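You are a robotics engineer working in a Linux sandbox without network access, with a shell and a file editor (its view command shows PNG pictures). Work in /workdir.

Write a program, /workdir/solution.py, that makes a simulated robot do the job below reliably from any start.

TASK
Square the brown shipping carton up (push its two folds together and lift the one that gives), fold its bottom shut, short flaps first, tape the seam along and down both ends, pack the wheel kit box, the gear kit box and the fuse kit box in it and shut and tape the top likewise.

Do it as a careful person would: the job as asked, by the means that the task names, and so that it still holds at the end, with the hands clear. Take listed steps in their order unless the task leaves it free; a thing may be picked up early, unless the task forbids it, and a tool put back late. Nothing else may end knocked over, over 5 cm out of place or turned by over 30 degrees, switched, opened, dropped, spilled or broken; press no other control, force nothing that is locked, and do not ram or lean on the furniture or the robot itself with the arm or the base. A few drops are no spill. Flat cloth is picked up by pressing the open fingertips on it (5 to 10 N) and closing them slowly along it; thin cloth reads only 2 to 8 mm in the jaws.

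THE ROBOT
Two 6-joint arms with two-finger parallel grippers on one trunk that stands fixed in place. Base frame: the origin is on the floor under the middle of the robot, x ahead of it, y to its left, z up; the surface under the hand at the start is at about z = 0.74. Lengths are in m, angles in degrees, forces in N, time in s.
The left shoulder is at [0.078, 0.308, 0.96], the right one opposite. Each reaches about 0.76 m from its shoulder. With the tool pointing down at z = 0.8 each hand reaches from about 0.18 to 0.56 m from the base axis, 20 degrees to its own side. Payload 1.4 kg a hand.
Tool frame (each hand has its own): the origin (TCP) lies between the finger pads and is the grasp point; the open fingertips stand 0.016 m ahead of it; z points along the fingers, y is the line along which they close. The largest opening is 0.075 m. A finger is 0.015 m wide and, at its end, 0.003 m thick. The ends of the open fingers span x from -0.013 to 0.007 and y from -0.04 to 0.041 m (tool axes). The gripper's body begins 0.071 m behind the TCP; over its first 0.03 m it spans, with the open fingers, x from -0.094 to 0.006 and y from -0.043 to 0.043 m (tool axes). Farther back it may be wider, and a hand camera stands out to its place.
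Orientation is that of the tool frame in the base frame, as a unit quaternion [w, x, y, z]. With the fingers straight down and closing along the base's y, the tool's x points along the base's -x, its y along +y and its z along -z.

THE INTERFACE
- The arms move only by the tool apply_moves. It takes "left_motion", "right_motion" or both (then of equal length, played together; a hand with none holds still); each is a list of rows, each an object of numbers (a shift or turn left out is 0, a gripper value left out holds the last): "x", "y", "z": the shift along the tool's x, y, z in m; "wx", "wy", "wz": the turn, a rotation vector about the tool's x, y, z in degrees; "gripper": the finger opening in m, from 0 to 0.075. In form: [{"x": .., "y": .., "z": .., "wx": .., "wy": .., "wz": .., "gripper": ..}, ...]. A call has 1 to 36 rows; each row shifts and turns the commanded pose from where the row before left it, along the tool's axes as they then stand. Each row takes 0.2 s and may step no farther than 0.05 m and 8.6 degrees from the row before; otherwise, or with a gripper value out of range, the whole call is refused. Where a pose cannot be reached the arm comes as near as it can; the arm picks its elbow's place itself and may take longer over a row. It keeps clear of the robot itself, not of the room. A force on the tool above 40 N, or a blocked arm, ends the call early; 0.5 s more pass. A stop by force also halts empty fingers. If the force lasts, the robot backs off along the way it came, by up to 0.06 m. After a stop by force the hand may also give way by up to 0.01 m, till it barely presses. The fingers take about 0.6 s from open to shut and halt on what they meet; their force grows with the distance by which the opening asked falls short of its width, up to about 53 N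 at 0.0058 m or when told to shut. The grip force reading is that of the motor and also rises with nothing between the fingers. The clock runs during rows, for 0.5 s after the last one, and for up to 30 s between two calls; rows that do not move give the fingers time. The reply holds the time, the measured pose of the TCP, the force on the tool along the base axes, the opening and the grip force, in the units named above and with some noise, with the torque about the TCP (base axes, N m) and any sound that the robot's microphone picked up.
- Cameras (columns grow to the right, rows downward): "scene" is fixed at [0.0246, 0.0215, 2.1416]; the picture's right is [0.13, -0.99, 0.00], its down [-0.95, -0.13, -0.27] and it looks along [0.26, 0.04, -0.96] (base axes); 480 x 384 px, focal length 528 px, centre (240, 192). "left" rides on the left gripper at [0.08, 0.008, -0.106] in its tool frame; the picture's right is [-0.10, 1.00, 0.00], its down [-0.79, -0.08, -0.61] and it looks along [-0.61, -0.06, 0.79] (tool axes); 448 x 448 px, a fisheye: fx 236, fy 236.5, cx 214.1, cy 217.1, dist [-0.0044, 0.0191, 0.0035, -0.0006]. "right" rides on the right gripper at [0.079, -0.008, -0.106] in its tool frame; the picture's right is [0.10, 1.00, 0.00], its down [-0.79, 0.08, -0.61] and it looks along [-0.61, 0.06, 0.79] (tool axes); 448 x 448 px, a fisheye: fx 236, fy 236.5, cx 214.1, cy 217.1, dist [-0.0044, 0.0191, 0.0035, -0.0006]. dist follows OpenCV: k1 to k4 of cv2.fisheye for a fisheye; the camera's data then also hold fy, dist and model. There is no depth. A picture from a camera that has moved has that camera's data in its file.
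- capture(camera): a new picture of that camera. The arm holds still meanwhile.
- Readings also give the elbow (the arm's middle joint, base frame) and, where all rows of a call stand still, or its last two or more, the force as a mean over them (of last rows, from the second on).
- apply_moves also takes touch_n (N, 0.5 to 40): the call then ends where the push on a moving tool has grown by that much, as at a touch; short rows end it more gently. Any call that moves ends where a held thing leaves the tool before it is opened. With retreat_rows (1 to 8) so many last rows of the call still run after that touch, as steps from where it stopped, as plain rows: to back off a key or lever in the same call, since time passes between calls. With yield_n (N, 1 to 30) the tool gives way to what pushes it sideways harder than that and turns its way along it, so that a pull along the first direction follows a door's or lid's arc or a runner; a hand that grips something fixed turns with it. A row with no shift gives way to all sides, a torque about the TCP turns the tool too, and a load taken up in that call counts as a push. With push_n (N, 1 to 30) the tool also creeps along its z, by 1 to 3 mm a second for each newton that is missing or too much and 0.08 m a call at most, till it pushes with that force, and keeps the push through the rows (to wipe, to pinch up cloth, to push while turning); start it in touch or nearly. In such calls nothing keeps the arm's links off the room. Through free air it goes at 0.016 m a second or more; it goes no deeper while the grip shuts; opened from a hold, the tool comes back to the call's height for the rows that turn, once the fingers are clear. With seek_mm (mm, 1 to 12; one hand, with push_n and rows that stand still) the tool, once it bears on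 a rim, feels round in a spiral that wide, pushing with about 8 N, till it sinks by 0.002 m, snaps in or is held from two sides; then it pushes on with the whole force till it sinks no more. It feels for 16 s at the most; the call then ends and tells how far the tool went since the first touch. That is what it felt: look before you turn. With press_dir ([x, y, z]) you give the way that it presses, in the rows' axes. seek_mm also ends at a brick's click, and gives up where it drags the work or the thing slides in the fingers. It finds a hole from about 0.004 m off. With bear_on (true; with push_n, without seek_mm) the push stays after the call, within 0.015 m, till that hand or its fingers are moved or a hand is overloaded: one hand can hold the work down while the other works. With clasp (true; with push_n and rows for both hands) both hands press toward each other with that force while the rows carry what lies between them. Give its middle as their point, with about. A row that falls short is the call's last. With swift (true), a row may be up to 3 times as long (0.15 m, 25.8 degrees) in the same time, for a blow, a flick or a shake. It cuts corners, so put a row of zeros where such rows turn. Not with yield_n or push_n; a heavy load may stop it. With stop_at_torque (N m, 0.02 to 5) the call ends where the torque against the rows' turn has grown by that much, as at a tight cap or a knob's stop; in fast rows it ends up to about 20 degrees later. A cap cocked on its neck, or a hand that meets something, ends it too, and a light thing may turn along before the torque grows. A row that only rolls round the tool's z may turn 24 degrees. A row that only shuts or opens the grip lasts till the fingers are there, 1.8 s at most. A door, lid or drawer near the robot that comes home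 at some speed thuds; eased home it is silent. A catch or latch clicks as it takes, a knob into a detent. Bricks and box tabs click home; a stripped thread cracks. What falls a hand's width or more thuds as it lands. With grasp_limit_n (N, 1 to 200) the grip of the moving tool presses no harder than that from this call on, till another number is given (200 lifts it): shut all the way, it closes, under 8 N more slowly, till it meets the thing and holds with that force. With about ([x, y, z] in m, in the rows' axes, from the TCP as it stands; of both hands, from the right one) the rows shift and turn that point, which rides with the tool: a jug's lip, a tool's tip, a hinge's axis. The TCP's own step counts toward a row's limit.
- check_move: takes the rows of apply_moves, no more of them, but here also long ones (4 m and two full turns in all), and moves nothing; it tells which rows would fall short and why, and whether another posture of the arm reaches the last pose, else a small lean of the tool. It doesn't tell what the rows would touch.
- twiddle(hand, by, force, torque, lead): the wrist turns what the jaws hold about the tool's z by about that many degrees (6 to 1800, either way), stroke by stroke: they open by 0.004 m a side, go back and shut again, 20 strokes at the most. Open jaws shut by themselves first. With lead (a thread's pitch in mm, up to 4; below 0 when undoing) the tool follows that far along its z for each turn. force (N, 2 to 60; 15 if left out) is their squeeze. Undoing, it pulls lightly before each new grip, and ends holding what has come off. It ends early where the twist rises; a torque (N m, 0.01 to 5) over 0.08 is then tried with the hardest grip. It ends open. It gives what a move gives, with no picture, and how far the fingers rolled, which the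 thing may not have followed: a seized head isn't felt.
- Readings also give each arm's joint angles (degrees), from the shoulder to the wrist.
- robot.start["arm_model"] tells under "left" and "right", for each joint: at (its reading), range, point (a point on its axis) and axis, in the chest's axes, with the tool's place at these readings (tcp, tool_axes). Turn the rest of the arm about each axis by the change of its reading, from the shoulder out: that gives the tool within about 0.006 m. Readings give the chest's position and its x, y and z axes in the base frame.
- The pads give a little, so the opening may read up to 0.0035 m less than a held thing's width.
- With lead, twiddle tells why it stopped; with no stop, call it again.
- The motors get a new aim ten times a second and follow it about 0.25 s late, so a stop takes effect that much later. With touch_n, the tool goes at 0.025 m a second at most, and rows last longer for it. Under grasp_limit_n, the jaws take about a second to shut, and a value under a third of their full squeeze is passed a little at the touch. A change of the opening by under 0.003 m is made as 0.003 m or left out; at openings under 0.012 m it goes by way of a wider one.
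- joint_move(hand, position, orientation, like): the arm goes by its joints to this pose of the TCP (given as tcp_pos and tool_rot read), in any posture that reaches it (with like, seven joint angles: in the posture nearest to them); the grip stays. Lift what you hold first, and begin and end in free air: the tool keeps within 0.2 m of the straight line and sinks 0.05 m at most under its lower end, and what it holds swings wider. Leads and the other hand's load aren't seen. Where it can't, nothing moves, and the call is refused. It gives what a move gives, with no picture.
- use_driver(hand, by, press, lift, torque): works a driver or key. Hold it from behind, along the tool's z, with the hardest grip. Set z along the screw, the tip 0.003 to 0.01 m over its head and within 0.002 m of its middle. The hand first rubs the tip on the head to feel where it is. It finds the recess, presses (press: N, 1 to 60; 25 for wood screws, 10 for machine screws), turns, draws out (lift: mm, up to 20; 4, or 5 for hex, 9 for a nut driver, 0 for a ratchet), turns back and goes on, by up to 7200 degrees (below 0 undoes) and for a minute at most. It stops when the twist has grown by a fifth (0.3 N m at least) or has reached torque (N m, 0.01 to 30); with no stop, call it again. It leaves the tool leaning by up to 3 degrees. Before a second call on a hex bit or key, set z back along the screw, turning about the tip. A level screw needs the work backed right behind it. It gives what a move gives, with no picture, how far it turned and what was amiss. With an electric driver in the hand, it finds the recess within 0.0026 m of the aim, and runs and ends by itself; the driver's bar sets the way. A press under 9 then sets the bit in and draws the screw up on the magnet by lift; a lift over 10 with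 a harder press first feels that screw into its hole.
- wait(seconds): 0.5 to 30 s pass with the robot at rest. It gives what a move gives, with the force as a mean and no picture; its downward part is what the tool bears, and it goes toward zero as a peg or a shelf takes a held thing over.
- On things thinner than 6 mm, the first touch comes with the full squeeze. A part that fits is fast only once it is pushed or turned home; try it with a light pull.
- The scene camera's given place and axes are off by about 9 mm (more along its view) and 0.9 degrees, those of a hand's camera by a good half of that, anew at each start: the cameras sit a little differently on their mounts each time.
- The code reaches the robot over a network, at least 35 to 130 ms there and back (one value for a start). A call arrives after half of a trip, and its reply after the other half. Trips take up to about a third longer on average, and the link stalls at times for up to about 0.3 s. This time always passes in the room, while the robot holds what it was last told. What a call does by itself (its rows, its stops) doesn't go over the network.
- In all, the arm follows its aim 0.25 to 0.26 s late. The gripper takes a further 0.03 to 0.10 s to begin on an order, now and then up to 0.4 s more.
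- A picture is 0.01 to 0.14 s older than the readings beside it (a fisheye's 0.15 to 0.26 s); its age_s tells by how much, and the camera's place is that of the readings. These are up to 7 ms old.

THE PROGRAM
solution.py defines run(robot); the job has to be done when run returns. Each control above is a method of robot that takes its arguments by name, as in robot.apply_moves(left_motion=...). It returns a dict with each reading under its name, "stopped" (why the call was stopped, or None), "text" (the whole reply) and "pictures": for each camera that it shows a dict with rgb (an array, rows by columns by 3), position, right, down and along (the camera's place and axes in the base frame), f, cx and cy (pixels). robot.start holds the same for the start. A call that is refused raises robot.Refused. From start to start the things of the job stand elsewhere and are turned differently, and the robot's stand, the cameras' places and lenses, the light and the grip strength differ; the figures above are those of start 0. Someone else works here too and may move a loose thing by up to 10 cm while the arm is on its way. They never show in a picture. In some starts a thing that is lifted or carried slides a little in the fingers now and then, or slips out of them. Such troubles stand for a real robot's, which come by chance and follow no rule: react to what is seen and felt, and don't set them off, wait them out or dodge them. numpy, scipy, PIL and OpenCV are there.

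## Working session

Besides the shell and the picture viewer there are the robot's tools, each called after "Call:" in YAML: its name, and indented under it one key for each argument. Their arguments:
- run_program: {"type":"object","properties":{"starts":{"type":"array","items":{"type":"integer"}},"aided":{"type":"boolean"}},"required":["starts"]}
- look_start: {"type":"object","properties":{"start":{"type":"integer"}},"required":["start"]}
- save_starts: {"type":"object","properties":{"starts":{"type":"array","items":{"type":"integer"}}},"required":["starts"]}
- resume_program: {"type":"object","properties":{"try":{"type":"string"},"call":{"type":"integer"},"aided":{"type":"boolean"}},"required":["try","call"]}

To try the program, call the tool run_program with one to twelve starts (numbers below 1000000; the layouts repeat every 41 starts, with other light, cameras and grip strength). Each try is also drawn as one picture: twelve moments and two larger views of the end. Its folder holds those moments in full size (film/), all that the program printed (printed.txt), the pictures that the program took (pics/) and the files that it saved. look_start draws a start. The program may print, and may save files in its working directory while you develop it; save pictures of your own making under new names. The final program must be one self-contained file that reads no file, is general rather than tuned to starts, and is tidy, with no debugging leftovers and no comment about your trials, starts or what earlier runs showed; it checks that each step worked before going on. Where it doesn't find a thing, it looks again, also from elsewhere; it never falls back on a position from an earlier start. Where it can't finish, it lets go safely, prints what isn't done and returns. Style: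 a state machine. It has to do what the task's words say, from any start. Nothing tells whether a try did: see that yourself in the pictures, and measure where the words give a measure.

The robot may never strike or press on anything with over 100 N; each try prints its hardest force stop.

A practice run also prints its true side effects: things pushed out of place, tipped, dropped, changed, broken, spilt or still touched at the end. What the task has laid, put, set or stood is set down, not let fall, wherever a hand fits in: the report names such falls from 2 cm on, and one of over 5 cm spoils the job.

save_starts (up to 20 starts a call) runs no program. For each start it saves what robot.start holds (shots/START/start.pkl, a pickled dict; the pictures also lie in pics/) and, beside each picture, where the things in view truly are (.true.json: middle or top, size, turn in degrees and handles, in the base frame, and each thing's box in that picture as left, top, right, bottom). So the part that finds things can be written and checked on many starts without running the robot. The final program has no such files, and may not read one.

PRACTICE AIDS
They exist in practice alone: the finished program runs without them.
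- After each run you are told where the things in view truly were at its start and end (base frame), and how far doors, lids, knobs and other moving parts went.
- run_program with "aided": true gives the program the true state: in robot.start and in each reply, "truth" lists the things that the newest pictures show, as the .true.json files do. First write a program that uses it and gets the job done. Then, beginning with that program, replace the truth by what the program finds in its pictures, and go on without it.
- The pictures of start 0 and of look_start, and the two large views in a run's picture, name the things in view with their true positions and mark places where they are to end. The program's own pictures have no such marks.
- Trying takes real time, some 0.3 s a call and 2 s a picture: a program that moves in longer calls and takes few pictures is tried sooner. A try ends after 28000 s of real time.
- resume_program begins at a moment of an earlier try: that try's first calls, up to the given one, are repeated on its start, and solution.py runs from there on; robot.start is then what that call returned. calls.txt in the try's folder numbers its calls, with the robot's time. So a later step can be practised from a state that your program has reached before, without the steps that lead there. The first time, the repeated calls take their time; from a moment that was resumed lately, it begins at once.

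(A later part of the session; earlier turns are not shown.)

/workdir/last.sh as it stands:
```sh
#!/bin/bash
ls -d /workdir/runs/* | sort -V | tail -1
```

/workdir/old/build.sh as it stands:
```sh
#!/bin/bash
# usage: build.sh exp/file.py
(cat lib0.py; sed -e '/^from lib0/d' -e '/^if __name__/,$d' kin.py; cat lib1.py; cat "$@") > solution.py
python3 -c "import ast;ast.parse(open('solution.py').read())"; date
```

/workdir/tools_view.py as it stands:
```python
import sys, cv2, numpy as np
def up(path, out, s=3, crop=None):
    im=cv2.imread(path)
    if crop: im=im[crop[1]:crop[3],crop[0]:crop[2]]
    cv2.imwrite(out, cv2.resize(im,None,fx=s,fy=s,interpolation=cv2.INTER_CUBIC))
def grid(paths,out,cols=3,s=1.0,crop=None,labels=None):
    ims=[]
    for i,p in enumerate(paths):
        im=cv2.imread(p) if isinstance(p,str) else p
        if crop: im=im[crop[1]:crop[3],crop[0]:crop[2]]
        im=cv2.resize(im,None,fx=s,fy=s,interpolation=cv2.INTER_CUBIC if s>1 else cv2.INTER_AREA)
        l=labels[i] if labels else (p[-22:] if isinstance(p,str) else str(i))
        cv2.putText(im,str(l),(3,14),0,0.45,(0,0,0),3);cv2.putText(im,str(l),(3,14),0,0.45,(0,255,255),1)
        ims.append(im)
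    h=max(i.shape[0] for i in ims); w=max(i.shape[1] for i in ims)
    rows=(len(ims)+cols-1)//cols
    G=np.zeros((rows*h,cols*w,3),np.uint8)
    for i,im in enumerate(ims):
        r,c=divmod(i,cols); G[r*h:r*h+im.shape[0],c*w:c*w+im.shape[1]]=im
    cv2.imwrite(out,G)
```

View /workdir/v/a.png

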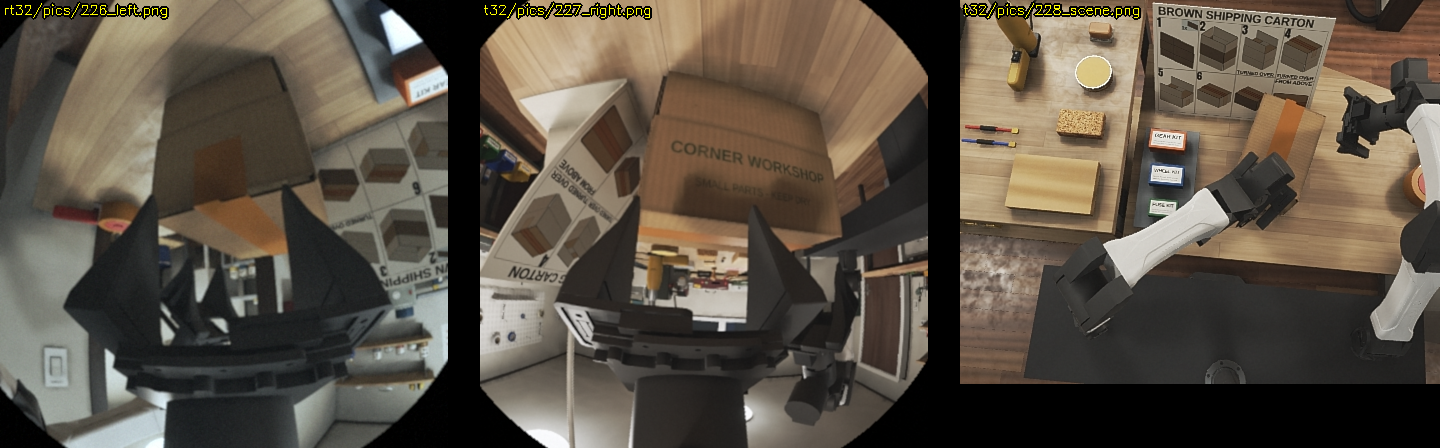

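```bash
cd /workdir; ls; ls runs/042_start32 runs/042_start32/film; wc -l core.py dev.py exp/common.py
```

```text
build.sh
camlib.py
core.py
dev.py
dry.py
ends.sh
exp
geo.py
gl.sh
kin.py
last.sh
lg.sh
lib0.py
lib1.py
old
pics
runs
shots
solution.py
start0
starts.py
t_cal.py
t_camerr.py
t_clasp.py
t_gun.py
t_scan.py
t_stiff.py
t_table.py
tools_view.py
v
vp.sh
runs/042_start32:
calls.txt
ck_nearend.pkl
ck_taped.pkl
film
film.png
log.txt
pics
printed.txt
solution.py

runs/042_start32/film:
00_265s.png
01_281s.png
02_281s.png
03_296s.png
04_296s.png
05_313s.png
06_313s.png
07_331s.png
08_331s.png
09_348s.png
10_348s.png
11_349s.png
  232 core.py
   60 dev.py
   59 exp/common.py
  351 total
```

```bash
cd /workdir; cat core.py
```

```text
import math

import cv2
import numpy as np
from scipy import ndimage, optimize
from scipy.spatial.transform import Rotation

# ---------------------------------------------------------------- geometry

X, Y, Z = np.eye(3)
DOWN = np.diag([-1.0, 1.0, -1.0])
HANDS = ('left', 'right')
SIDE = {'left': 1, 'right': -1}


def unit(v):
    v = np.asarray(v, float)
    return v / np.linalg.norm(v)


def rot(axis, degrees):
    return Rotation.from_rotvec(unit(axis) * math.radians(degrees)).as_matrix()


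def rotvec(R):
    return np.degrees(Rotation.from_matrix(R).as_rotvec())


def heading(degrees):
    return np.array([math.cos(math.radians(degrees)), math.sin(math.radians(degrees)), 0.0])


def azimuth(v):
    return math.degrees(math.atan2(v[1], v[0]))


def wrap(degrees, period=360):
    return (degrees + period / 2) % period - period / 2


def down(yaw=0.0, pitch=0.0, side=0.0):
    """Fingers down, then leaning to the left by side and forward by pitch, then turned by yaw."""
    return rot(Z, yaw) @ rot(Y, -pitch) @ rot(X, side) @ DOWN


# ---------------------------------------------------------------- the arms

JOINT_RANGE = np.array([[-148, 148], [-88, 118], [24, 175], [-88, 88], [2, 178], [-118, 118]], float)
UPPER_ARM, FOREARM, FOREARM_BEND, WRIST = 0.264, 0.25224, 13.76, 0.0738
HAND = np.array([0.044, 0.0, 0.1667])
STIFFNESS = np.array([70.0, 68.0, 65.0, 13.0, 12.0, 10.0])
FRICTION = np.array([0.36, 0.95, 0.95, 1.05, 0.85, 0.82])
SAG = np.array([0.0, 0.0, 0.25, 0.0, 0.0, 0.0])


def shoulder(hand):
    return np.array([0.06, 0.3 * SIDE[hand], 0.96])


def links(hand, q):
    """Joint places, joint axes and the tool's pose at the joint angles q."""
    s = -SIDE[hand]
    R = rot(Z, s * q[0])
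    across = R[:, 1]
    points = [shoulder(hand), shoulder(hand) + 0.02 * R[:, 0]]
    for angle, bend, length in zip(q[1:4], (0, FOREARM_BEND, 0), (UPPER_ARM, FOREARM, WRIST)):
        R = R @ rot(Y, angle)
        points.append(points[-1] + length * (R @ rot(Y, -bend))[:, 2])
    tool = R @ rot(X, s * (q[4] - 90)) @ rot(Z, s * q[5])
    axes = [s * Z, across, across, across, s * R[:, 0], s * tool[:, 2]]
    return points + points[-1:], axes, points[-1] + tool @ HAND, tool


def forward(hand, q):
    return links(hand, q)[2:]


def inverse(hand, p, R):
    """Joint angles for a tool pose, and by how many degrees they stay within their ranges."""
    s = -SIDE[hand]
    w = p - R @ HAND - shoulder(hand)
    yaw = azimuth(w)
    pitch, a, b = Rotation.from_matrix(rot(Z, -yaw) @ R).as_euler('YXZ', degrees=True)
    if pitch < -30:
        pitch += 360
    out = math.hypot(w[0], w[1]) - 0.02 - WRIST * math.sin(math.radians(pitch))
    up = w[2] - WRIST * math.cos(math.radians(pitch))
    span = math.hypot(out, up)
    bend = math.acos(np.clip((span ** 2 - UPPER_ARM ** 2 - FOREARM ** 2) / (2 * UPPER_ARM * FOREARM), -1, 1))
    lift = math.atan2(out, up) - math.atan2(FOREARM * math.sin(bend), UPPER_ARM + FOREARM * math.cos(bend))
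    q = np.array([s * yaw, math.degrees(lift), math.degrees(bend) + FOREARM_BEND, 0.0, 90 + s * a, s * b])
    q[3] = pitch - q[1] - q[2]
    margin = min((q - JOINT_RANGE[:, 0]).min(), (JOINT_RANGE[:, 1] - q).min(), (UPPER_ARM + FOREARM - span) * 1000)
    return q, margin


def jacobian(hand, q):
    points, axes, p, _ = links(hand, q)
    return np.array([np.r_[np.cross(a, p - o), a] for a, o in zip(axes, points)]).T


class Goal:
    """Where the tool is to rest, and the wrench (about the TCP) that it is to bear there."""

    def __init__(self, p, R, wrench=None):
        self.p, self.R = np.asarray(p, float), R
        self.wrench = np.zeros(6) if wrench is None else wrench

    def loaded(self, point, force):
        return Goal(self.p, self.R, self.wrench + np.r_[force, np.cross(point - self.p, force)])

    def shifted(self, by):
        return Goal(self.p + by, self.R, self.wrench)

    def free(self):
        return Goal(self.p, self.R)

    def toward(self, other, t):
        turn = Rotation.from_rotvec(t * Rotation.from_matrix(self.R.T @ other.R).as_rotvec()).as_matrix()
        return Goal(self.p + t * (other.p - self.p), self.R @ turn, self.wrench + t * (other.wrench - self.wrench))


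def touch(point, R, local=(0, 0, 0.016), force=(0, 0, 0)):
    """The goal at which the tool's own point `local` lies at `point` and bears `force` there."""
    point = np.asarray(point, float)
    return Goal(point - R @ np.asarray(local, float), R).loaded(point, np.asarray(force, float))


class Trouble(Exception):
    """A step did not go as planned."""


class Rig:
    """Moves the soft arms to goals: each command is led by the joints' friction and by their give under the load."""

    def __init__(self, robot):
        self.robot, self.reading = robot, robot.start
        self.goal, self.sent, self.joints, self.drag, self.opening = {}, {}, {}, {}, {}
        for hand in HANDS:
            self.rebase(hand)
            self.opening[hand] = self.reading[hand + '_grip_width']

    def pose(self, hand):
        w, x, y, z = self.reading[hand + '_tool_rot']
        return Goal(self.reading[hand + '_tcp_pos'], Rotation.from_quat([x, y, z, w]).as_matrix())

    def point(self, hand, local=(0, 0, 0.016)):
        pose = self.pose(hand)
        return pose.p + pose.R @ np.asarray(local, float)

    def rebase(self, hand, pose=None):
        pose = pose or self.pose(hand)
        self.goal[hand], self.sent[hand] = pose, pose
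        self.joints[hand], self.drag[hand] = inverse(hand, pose.p, pose.R)[0], np.zeros(6)

    def resync(self, hand, goal):
        """Go to an absolute pose, so that the robot's command is known again."""
        x, y, z, w = Rotation.from_matrix(goal.R).as_quat()
        self.reading = self.robot.joint_move(hand=hand, position=goal.p.tolist(), orientation=[w, x, y, z])
        self.rebase(hand, goal.free())

    def waypoints(self, keys, step, turn, arc):
        path = []
        for key in keys:
            here = path[-1] if path else {hand: self.goal[hand] for hand in key}
            rows = max(max(np.linalg.norm(key[h].p - here[h].p) / step,
                           np.linalg.norm(rotvec(here[h].R.T @ key[h].R)) / turn,
                           np.linalg.norm(key[h].wrench[:3] - here[h].wrench[:3]) / 2.0) for h in key)
            if arc:
                ends = {h: [inverse(h, g.p, g.R)[0] for g in (here[h], key[h])] for h in key}
                rows = max(rows, max(np.abs(b - a).max() / turn for a, b in ends.values()))
            rows = max(1, math.ceil(rows))
            for i in range(1, rows + 1):
                row = {h: here[h].toward(key[h], i / rows) for h in key}
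                if arc and i < rows:
                    row = {h: Goal(*forward(h, a + (b - a) * i / rows), row[h].wrench) for h, (a, b) in ends.items()}
                path.append(row)
        return path

    def commands(self, hand, goals):
        """For each goal: the commanded pose, the joint angles before friction and the friction's direction."""
        joints, drag, out = self.joints[hand], self.drag[hand], []
        for goal in goals:
            q, margin = inverse(hand, goal.p, goal.R)
            if margin < -4:
                raise Trouble('the %s hand cannot reach %s' % (hand, np.round(goal.p, 3)))
            q = q - np.degrees(jacobian(hand, q).T @ goal.wrench / STIFFNESS)
            drag = np.clip(drag + (q - joints) / 0.25, -1, 1)
            joints = q
            out.append((Goal(*forward(hand, q + FRICTION * drag - SAG)), joints, drag, goal))
        return out

    def move(self, *keys, step=0.025, turn=6.0, arc=False, grip=None, rest=0, **options):
        """Play the keys ({hand: Goal}) one after the other. False if the robot stopped on the way."""
        self.opening.update(grip or {})
        path = self.waypoints(keys, step, turn, arc)
        path += path[-1:] * rest
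        plans = {hand: self.commands(hand, [row[hand] for row in path]) for hand in path[0]}
        rows, last = [], {hand: self.sent[hand] for hand in plans}
        for i in range(len(path)):
            parts = math.ceil(max(max(np.linalg.norm(plan[i][0].p - last[h].p) / 0.048,
                                      np.linalg.norm(rotvec(last[h].R.T @ plan[i][0].R)) / 8.3, 1)
                                  for h, plan in plans.items()))
            for k in range(1, parts + 1):
                rows.append({h: (last[h].toward(plan[i][0], k / parts),) + plan[i][1:] for h, plan in plans.items()})
            last = {hand: plan[i][0] for hand, plan in plans.items()}
        calls = math.ceil(len(rows) / 36)
        size = math.ceil(len(rows) / calls)
        return all(self.play(rows[i:i + size], options) for i in range(0, len(rows), size))

    def play(self, rows, options):
        motion = {}
        for hand in rows[0]:
            poses = [self.sent[hand]] + [row[hand][0] for row in rows]
            motion[hand + '_motion'] = [
                dict(zip(('x', 'y', 'z', 'wx', 'wy', 'wz', 'gripper'),
                         map(float, (*a.R.T @ (b.p - a.p), *rotvec(a.R.T @ b.R), self.opening[hand]))))
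                for a, b in zip(poses, poses[1:])]
        self.reading = self.robot.apply_moves(**motion, **options)
        for hand, state in rows[-1].items():
            self.sent[hand], self.joints[hand], self.drag[hand], self.goal[hand] = state
            if self.reading['stopped']:
                self.rebase(hand)
        return not self.reading['stopped']

    def grip(self, hand, opening, **options):
        self.opening[hand] = opening
        self.reading = self.robot.apply_moves(**{hand + '_motion': [{'gripper': opening}]}, **options)
        return self.reading[hand + '_grip_width']

    def wait(self, seconds):
        self.reading = self.robot.wait(seconds=seconds)
```

```bash
cd /workdir; cat dev.py exp/common.py exp/e34.py; cat build.sh dry.py
```

```text
# ---------------------------------------------------------------- development only
import pickle, base64, json
_LOG = []
def log(*a):
    if not _LOG: _LOG.append(open('log.txt', 'w'))
    print(*a, file=_LOG[0], flush=True)
def f3(v): return '[' + ' '.join('%.4f' % a for a in v) + ']'
def f1(v): return '[' + ' '.join('%.1f' % a for a in v) + ']'
def f0(v): return '[' + ' '.join('%.0f' % a for a in v) + ']'
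class Counted:
    def __init__(s, robot, n=0):
        s.robot, s.n, s.start, s.Refused = robot, n, robot.start, robot.Refused
    def __getattr__(s, name):
        f = getattr(s.robot, name)
        def call(**k):
            s.n += 1
            r = f(**k)
            extra = [l for l in r['text'].split('\n') if l and not l.startswith(('time', 'left_', 'right_', 'chest', 'left joints', 'right joints'))]
            if extra and name != 'capture': log('   >>', extra)
            return r
        return call
QUIET = [False]
def show(g, hands):
    if QUIET[0] and not g.reading['stopped']: return
    for h in hands:
        P, G = g.pose(h), g.goal[h]
        log('#%d t%.0f %s p%s e%s er%s F%s g%.1f q%s %s' % (g.robot.n, g.reading['time'], h[0], f3(P.p), f0((P.p - G.p) * 1000), f1(rotvec(P.R @ G.R.T)), f0(g.reading[h + '_force']), 1000 * g.reading[h + '_grip_width'], f0(np.delete(g.reading[h + '_joint angles'], 2)), g.reading['stopped'] or ''))
_play = Rig.play
def _logged(g, rows, options):
    ok = _play(g, rows, options); show(g, rows[0]); return ok
Rig.play = _logged
def save(g, name, memory=None):
    st = {k: v for k, v in g.__dict__.items() if k != 'robot'}
    st['reading'] = {k: v for k, v in g.reading.items() if k not in ('pictures', 'truth')}
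    for k in ('goal', 'sent'): st[k] = {h: (v.p, v.R, v.wrench) for h, v in st[k].items()}
    pickle.dump(dict(rig=st, n=g.robot.n, memory=memory, name=name), open('ck_%s.pkl' % name, 'wb'))
    log('== checkpoint', name, 'call', g.robot.n)
def rig(robot):
    if not CHECKPOINT: return Rig(Counted(robot)), None
    ck = pickle.loads(base64.b64decode(CHECKPOINT)); g = Rig.__new__(Rig); g.__dict__.update(ck['rig'])
    for k in ('goal', 'sent'): setattr(g, k, {h: Goal(*v) for h, v in ck['rig'][k].items()})
    g.robot = Counted(robot, ck['n']); return g, ck['memory']
def cap(g, cam='scene'): return g.robot.capture(camera=cam)
def find(rep, name):
    for t in rep.get('truth', []):
        if t['name'] == name: return t
def part(rep, name): return find(rep, ('brown shipping carton ' + name).strip())
def walls(rep):
    c = find(rep, 'brown shipping carton'); out = []
    for t in rep.get('truth', []):
        if 'carton' in t['name'] and 'now' in t:
            w = t['name'].split()[3:]
            out.append('%s%s=%.0f' % (w[0][0].upper(), w[1][0], t['now']))
    log('      ', 'C %s y%s t%s' % (c['centre'], c['yaw'], c['tilt']) if c else '', ' '.join(sorted(out)))
    return rep
def boxframe(rep):
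    l, r = part(rep, 'left wall'), part(rep, 'right wall')
    l, r = np.array(l['centre']), np.array(r['centre'])
    return (l + r) / 2, unit((l - r) * [1, 1, 0])
def facing(h, p, n, lean, tilt):
    t = np.cross(Z, n); k = np.dot(unit((p - shoulder(h)) * [1, 1, 0]), t)
    return rot(n, tilt * k) @ down(azimuth(-n), lean)
class Flap:
    def __init__(s, h, H, n, lean=35, tilt=14):
        s.h, s.H, s.n = h, H, n; s.R = facing(h, H, n, lean, tilt)
    def __call__(s, d, z, F=0.0, Fz=0.0):
        return touch(s.H + z * Z + (0.003 - d) * s.n, s.R, (-0.01, 0, 0.016), F * s.n + Fz * Z)
class Side(Flap):
    def __init__(s, h, H, n, along, pitch=45, roll=0):
        s.h, s.H, s.n = h, H, n; s.R = rot(np.cross(Z, n), roll) @ down(azimuth(along), pitch)
    def __call__(s, d, z, F=0.0, Fz=0.0):
        return touch(s.H + z * Z + (0.006 - d) * s.n, s.R, (0, 0, 0.016), F * s.n + Fz * Z)
def crease(g, A, B, k=1.0, zb=0.0, z0=0.058, hold=0):
    g.move({A.h: A(-0.03, z0), B.h: B(-0.03, zb)}, step=0.02)
    K = [(0, z0, 1.5, 0), (0.02, z0, 4, 0), (0.04, z0 - 0.003, 7, 0), (0.05, 0.042, 4.5, 2), (0.06, 0.026, 3, 3), (0.06, 0.006, 1, 4)]
    g.move(*[{A.h: A(d, z, k * F, k * Fz), B.h: B(0, zb, k * F)} for d, z, F, Fz in K], step=0.01)
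    if hold: g.wait(hold)
    walls(cap(g))
    g.move({A.h: A(0.045, 0.05), B.h: B(0, zb)}, {A.h: A(-0.01, 0.07), B.h: B(-0.02, zb)}, step=0.02)
    return walls(cap(g))
class Fork:
    def __init__(s, c, u, along, pitch=42, h='left'):
        s.h = h; s.u = u; s.v = np.cross(u, Z); s.H = c + 0.077 * s.v + 0.051 * Z + along * u; s.pitch = pitch
    def __call__(s, d, z, F=0.0, Fz=0.0, roll=0.0, w=0.06, Fn=0.0):
        R = rot(s.u, roll) @ down(azimuth(-s.u), s.pitch)
        G = touch(s.H + z * Z - d * s.v, R, (0, w / 2, 0.014), F * s.v + Fz * Z)
        return G.loaded(G.p + R @ [0, -w / 2, 0.014], Fn * Z)
GRIP_AT = np.array([0.19, -0.0335, 0.0])
def gun(roller, u, elev, force=(0, 0, 0), roll=0.0, weight=4.3):
    e = math.radians(elev)
    xg = -math.cos(e) * u - math.sin(e) * Z; yg = -math.sin(e) * u + math.cos(e) * Z
    G = rot(u, roll) @ np.column_stack([xg, yg, np.cross(xg, yg)])
    roller = np.asarray(roller, float)
    return Goal(roller - G @ GRIP_AT, G @ down(180, -20)).loaded(roller - G @ [0.125, -0.05, 0], -weight * Z).loaded(roller, np.asarray(force, float))
def gun_seen(g):
    P = g.pose('right'); G = P.R @ down(180, -20).T
    return P.p + G @ GRIP_AT, G
def gunlog(g, r, c, u):
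    p, G = gun_seen(g); v = np.cross(u, Z); d = p - c
    t = find(r, 'red tape gun')
    log('     roller s%.3f v%.3f z%.3f E%.0f tiltroll%.1f' % (d @ u, d @ v, d[2], math.degrees(math.atan2(-G[2, 0], -G[:, 0] @ u)), math.degrees(math.asin(G[2, 2]))), {k: t[k] for k in t if k not in ('name', 'box', 'size')} if t else '', [x['name'] for x in r.get('truth', []) if 'tape' in x['name'] and 'gun' not in x['name']])
def take_gun(g, c, yaw, extra=0):
    Rg = rot(Z, yaw); hp = np.array(c) + Rg @ np.array([-0.05, -0.017, 0]); R = Rg @ down(180 + extra, -20)
    g.move(dict(right=Goal(hp + 0.12 * Z, R)), arc=True, step=0.04, turn=7, grip=dict(right=0.06))
    g.move(dict(right=Goal(hp - 0.001 * Z, R)), step=0.02)
    g.grip('right', 0.0)
    g.move(dict(right=Goal(hp + 0.15 * Z, R).loaded(hp + Rg @ [0.065, 0.016, 0], -4.3 * Z)), step=0.02)
def put_gun(g, c, yaw):
    Rg = rot(Z, yaw); hp = np.array(c) + Rg @ np.array([-0.05, -0.017, 0]); R = Rg @ down(180, -20)
    held = lambda dz: Goal(hp + dz * Z, R).loaded(hp + Rg @ [0.065, 0.016, 0], -4.3 * Z)
    g.move(dict(right=held(0.15)), arc=True, step=0.04, turn=7)
    g.move(dict(right=held(0.01)), dict(right=Goal(hp, R)), step=0.02)
    g.grip('right', 0.06)
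    g.move(dict(right=Goal(hp + 0.15 * Z, R)))
def inspect(g, c, u):
    g.move(dict(left=g.goal['left'].free().shifted(0.06 * Z), right=Goal([0.4, -0.42, 1.0], down(40, 25))), arc=True, grip=dict(left=0.075, right=0.075))
    g.move(dict(left=Goal(c + 0.12 * u + 0.09 * Z, down(azimuth(-u), 30)), right=Goal(c - 0.15 * u - 0.03 * np.cross(u, Z) + 0.07 * Z, down(azimuth(u) - 55, 35))), arc=True, rest=2)
    cap(g, 'left'); cap(g, 'right'); walls(cap(g))
def run(robot):
    g, (c, u) = rig(robot)
    def P(s, z): return c + s * u + z * Z
    top = 0.053 + 0.012; end = 0.111 + 0.012
    def look(): gunlog(g, {}, c, u)
    def G(s, z, E, F=(0, 0, 0)): return dict(right=gun(P(s, z), u, E, F))
    def go(*k, step=0.005): g.move(*k, step=step, turn=4); look()
    go(G(-end, 0.005, 100, -6 * u))
    go(G(-end, 0.05, 100, -6 * u))
    go(G(-end, 0.062, 100, -3 * u), G(-0.11, 0.07, 98), G(-0.094, 0.07, 95))
    go(G(-0.092, top, 95, 6 * Z - 1 * u))
    go(G(-0.08, top, 90, 8 * Z - 1 * u))
    go(G(-0.04, top, 75, 8 * Z))
    L = Fork(c, u, 0.055)
    g.move(dict(left=L(0.042, 0.03, w=0.07)))
    g.move(dict(left=L(-0.03, 0.04, w=0.0, roll=35)), grip=dict(left=0))
    g.move(dict(left=L(0.012, 0.02, w=0.0, roll=35)), dict(left=L(0.012, 0.003, 0, 16, w=0.0, roll=35)), step=0.012)
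    go(G(0.04, top, 60, 8 * Z), G(0.10, top, 35, 8 * Z), step=0.008)
    g.wait(0.5); save(g, 'nearend', (c, u))
    go(G(0.115, top, 30, 7 * Z))
    go(G(0.125, top, 30, 3 * Z))
    go(G(0.132, 0.06, 30))
    go(G(0.13, 0.035, 30))
    go(G(end, 0.035, 30, 6 * u))
    go(G(end, 0.015, 30, 6 * u))
    go(G(end, -0.01, 30, 6 * u))
    go(G(end, -0.01, 57, 4 * u))
    go(G(end + 0.04, 0.0, 55))
    g.move(G(end + 0.04, 0.12, 55), step=0.02)
    g.move(dict(right=gun([0.42, -0.4, 1.0], u, 60)), step=0.03)
    put_gun(g, [0.43, -0.52, 0.769], 19)
    inspect(g, c, u)
    g.wait(0.5); save(g, 'taped', (c, u))
#!/bin/bash
# usage: build.sh exp/file.py [runs/xxx/ck_name.pkl]
(cat core.py dev.py; if [ -n "$2" ]; then echo "CHECKPOINT = '$(base64 -w0 $2)'"; else echo "CHECKPOINT = None"; fi; cat $1) > solution.py
python3 -c "import ast;ast.parse(open('solution.py').read())"
[ -n "$2" ] && python3 -c "import pickle;print('call',pickle.load(open('$2','rb'))['n'])"; date
"""dry run of solution.py on a robot that does as told"""
import sys, runpy, pickle, numpy as np, os
from scipy.spatial.transform import Rotation as R
import core
class Robot:
    class Refused(Exception): pass
    def __init__(s): s.start=pickle.load(open('/workdir/shots/32/start.pkl','rb')); s.t=0
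    def __getattr__(s,n):
        def f(**k):
            r=dict(s.start); r['text']=''; r['stopped']=None; r['truth']=[]
            s.t+=0.5+0.2*max([len(v) for v in k.values() if isinstance(v,list)]+[0]); r['time']=s.t
            return r
        return f
os.chdir('/tmp'); m=runpy.run_path('/workdir/solution.py'); G=m['run'].__globals__
def show(g,hands):
    for h in hands:
        q,mg=core.inverse(h,g.sent[h].p,g.sent[h].R); print('#%d'%g.robot.n,h[0],np.round(g.goal[h].p,3),np.round(q),'m%.0f'%mg)
G['show']=show; G['gunlog']=lambda *a:None
m['run'](Robot())
```

View /workdir/runs/042_start32/film.png

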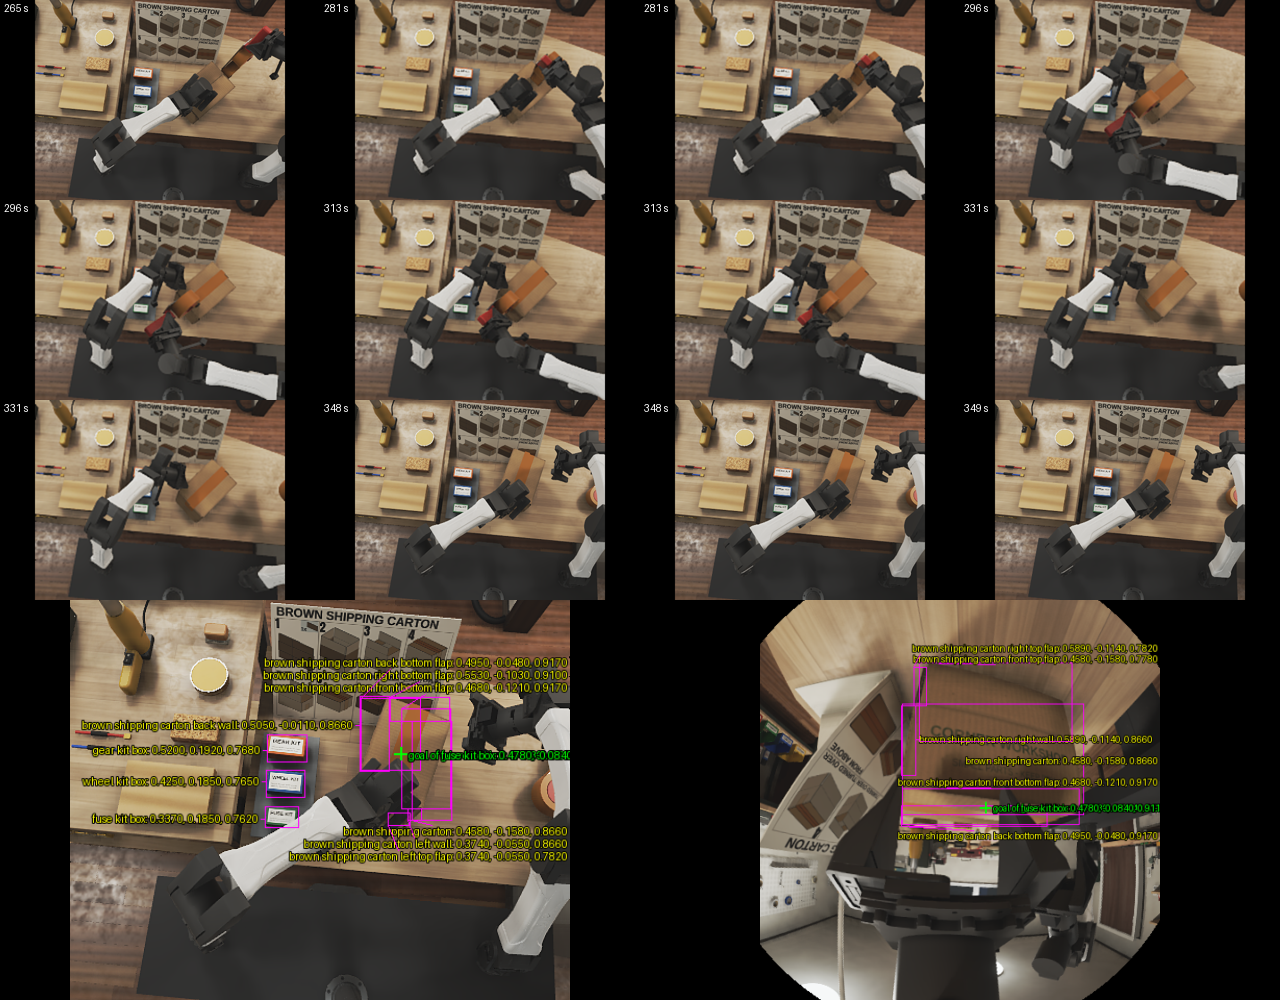

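```bash
cd /workdir; cat runs/042_start32/log.txt; cat runs/042_start32/printed.txt | tail -20; cat lg.sh gl.sh vp.sh ends.sh
```

```text
   >> ['heard: rip']
#150 t268 r p[0.5543 -0.2342 1.0485] e[-2 -1 -4] er[0.8 1.3 0.0] F[10 -8 -2] g21.8 q[-7 18 92 14 38 -16] 
     roller s-0.117 v-0.003 z0.003 E101 tiltroll0.3  []
   >> ['heard: rip']
#151 t270 r p[0.5561 -0.2304 1.0939] e[-1 3 -3] er[0.6 0.7 0.3] F[0 -4 -10] g21.8 q[-6 18 82 24 38 -15] 
     roller s-0.118 v0.001 z0.048 E101 tiltroll0.0  []
#152 t274 r p[0.5243 -0.2033 1.1217] e[0 -1 -1] er[-0.2 0.3 -0.1] F[8 -2 1] g21.8 q[-2 8 87 24 44 -17] 
     roller s-0.095 v-0.002 z0.069 E95 tiltroll0.4  []
   >> ['heard: rip']
#153 t275 r p[0.5250 -0.2010 1.1155] e[2 -0 -2] er[0.1 0.6 0.1] F[5 -3 8] g21.8 q[-1 9 88 23 45 -16] 
     roller s-0.092 v0.000 z0.064 E96 tiltroll0.4  []
   >> ['heard: rip']
#154 t277 r p[0.5032 -0.1818 1.1204] e[1 -1 -1] er[0.2 -0.3 0.1] F[6 -2 7] g21.8 q[3 2 96 19 50 -18] 
     roller s-0.081 v0.001 z0.064 E90 tiltroll-0.3  []
   >> ['heard: rip']
#155 t281 r p[0.4436 -0.1232 1.1228] e[6 -5 -0] er[-1.0 -1.4 -0.6] F[5 1 6] g21.8 q[20 -13 111 12 72 -24] 
     roller s-0.054 v0.002 z0.065 E73 tiltroll-0.3  []
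#156 t284 l p[0.3785 -0.0617 0.9590] e[4 -4 2] er[-0.3 -1.3 0.8] F[-0 0 -3] g70.0 q[50 18 96 23 95 5] 
#157 t286 l p[0.4562 0.0266 0.9629] e[4 3 -3] er[1.4 -1.0 1.7] F[-7 1 -2] g0.0 q[22 25 90 27 52 6] 
#158 t289 l p[0.4126 -0.0039 0.9237] e[-11 3 -5] er[-0.4 2.4 -1.2] F[-2 5 23] g0.0 q[27 25 101 16 51 11] 
   >> ['heard: rip, rip, rip, rip, rip']
#159 t296 r p[0.2530 0.0555 1.0596] e[3 -6 -8] er[-1.9 -0.0 -1.2] F[1 -6 0] g21.8 q[84 -2 125 -12 144 -41] 
     roller s0.091 v-0.008 z0.060 E34 tiltroll1.3  []
== checkpoint nearend call 160
   >> ['heard: rip']
#161 t299 r p[0.2336 0.0740 1.0482] e[2 -6 -7] er[-1.2 0.2 -1.5] F[1 -6 -0] g21.8 q[88 3 123 -16 149 -44] 
     roller s0.108 v-0.009 z0.060 E29 tiltroll1.0  []
#162 t301 r p[0.2234 0.0853 1.0496] e[-1 -1 -5] er[0.0 0.8 0.1] F[1 -7 -5] g21.8 q[89 4 122 -16 149 -43] 
     roller s0.126 v-0.002 z0.058 E31 tiltroll0.5  []
#163 t302 r p[0.2193 0.0910 1.0509] e[0 -1 1] er[0.2 0.4 0.5] F[1 -7 -4] g21.8 q[90 5 121 -16 149 -44] 
     roller s0.132 v0.001 z0.060 E30 tiltroll0.2  []
#164 t303 r p[0.2199 0.0917 1.0303] e[-0 2 5] er[0.8 -0.0 0.4] F[-1 1 -1] g21.8 q[90 8 124 -23 150 -44] 
     roller s0.133 v0.003 z0.039 E31 tiltroll-0.6  []
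   >> ['heard: rip']
#165 t305 r p[0.2283 0.0816 1.0213] e[3 -4 -4] er[-1.8 -0.3 -0.6] F[-4 12 -5] g21.8 q[89 7 126 -23 149 -45] 
     roller s0.115 v-0.005 z0.035 E29 tiltroll1.1  []
   >> ['heard: rip']
#166 t306 r p[0.2288 0.0822 1.0078] e[3 -3 3] er[-0.9 -1.0 -0.5] F[-7 3 -0] g21.8 q[89 9 129 -30 149 -46] 
     roller s0.116 v-0.001 z0.021 E29 tiltroll-0.1  []
   >> ['heard: rip']
#167 t308 r p[0.2286 0.0831 0.9823] e[3 -2 2] er[-0.9 -1.1 -0.6] F[-6 4 -0] g21.8 q[89 13 131 -36 150 -46] 
     roller s0.116 v-0.001 z-0.004 E29 tiltroll-0.1  []
   >> ['heard: snap']
#168 t313 r p[0.2794 0.0353 1.0394] e[2 0 6] er[0.6 -1.0 0.1] F[-4 4 -8] g21.8 q[73 -11 132 -12 127 -23] 
     roller s0.121 v0.005 z-0.004 E57 tiltroll-1.1  []
#169 t315 r p[0.2442 0.0658 1.0386] e[-0 -1 -2] er[-0.1 0.2 0.4] F[1 -7 -6] g21.8 q[81 -5 126 -7 134 -20] 
     roller s0.163 v-0.001 z-0.002 E55 tiltroll0.2  []
#170 t317 r p[0.2455 0.0669 1.1683] e[1 -0 7] er[2.3 0.0 -0.1] F[1 -5 -7] g21.8 q[81 -7 99 19 134 -20] 
#171 t321 r p[0.3745 -0.3611 1.1761] e[2 -7 -5] er[-0.1 1.1 -2.0] F[0 3 -10] g21.8 q[-34 -19 99 52 28 -69] 
#172 t326 r p[0.3791 -0.4192 1.0679] e[-2 3 0] er[-3.3 -2.4 4.3] F[-2 3 -5] g21.8 q[-41 -2 99 53 45 5] 
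#173 t332 r p[0.3855 -0.5516 0.9147] e[-3 1 -4] er[-0.0 0.5 0.7] F[-2 5 -4] g21.8 q[-50 22 99 52 72 111] 
#174 t334 r p[0.3891 -0.5598 0.7694] e[1 -7 0] er[-1.2 -0.3 -1.0] F[-0 -0 4] g21.8 q[-51 39 111 22 72 112] 
#176 t338 r p[0.3897 -0.5590 0.9154] e[1 -7 -4] er[-0.8 0.0 -1.0] F[0 1 -2] g59.7 q[-50 22 98 51 72 113] 
#177 t345 l p[0.4204 -0.0096 0.9846] e[-3 -3 -4] er[0.3 0.9 -0.2] F[0 0 -4] g74.9 q[28 22 91 28 53 12] 
#177 t345 r p[0.3993 -0.4188 0.9963] e[-1 1 -4] er[0.9 0.7 -1.4] F[0 1 -3] g74.9 q[-24 14 85 70 68 -60] 
#178 t348 l p[0.3339 -0.0189 0.9532] e[-0 0 -3] er[0.5 -0.2 -0.2] F[4 -6 1] g74.9 q[50 15 96 40 93 5] 
#178 t348 r p[0.5118 -0.2273 0.9377] e[4 1 2] er[0.1 -1.4 0.5] F[-9 1 -2] g74.9 q[2 36 68 68 56 -78] 
        
== checkpoint taped call 182
#!/bin/bash
cat ${RUN:-$(./last.sh)}/log.txt | tail -${1:-200}
./lg.sh | grep -E '>>|roller|==' | sed 's/ \[\]//; s/   >> \[.heard: //; s/.\]//' | awk '/roller/{print $0, h; h=""; next} /==/{print; next} {h=h" "$0}END{print h}'
#!/bin/bash
# vp.sh cam n cols scale [crop]  -> v/a.png of last n pictures of that camera in last run
python3 -c "
from tools_view import *
import glob,subprocess
d='${RUN}' or subprocess.check_output('./last.sh').decode().strip()
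p=sorted(glob.glob(d+'/pics/*$1.png'))[-$2:]
grid(p,'v/a.png',$3,$4,${5:-None},[x.split('/')[-1][:-4] for x in p])"
python3 -c "
from tools_view import *
import glob,subprocess
d=subprocess.check_output('./last.sh').decode().strip()
p=[sorted(glob.glob(d+'/pics/*%s.png'%c))[-1] for c in ('left','right','scene')]
grid(p,'v/a.png',3,1)"
```

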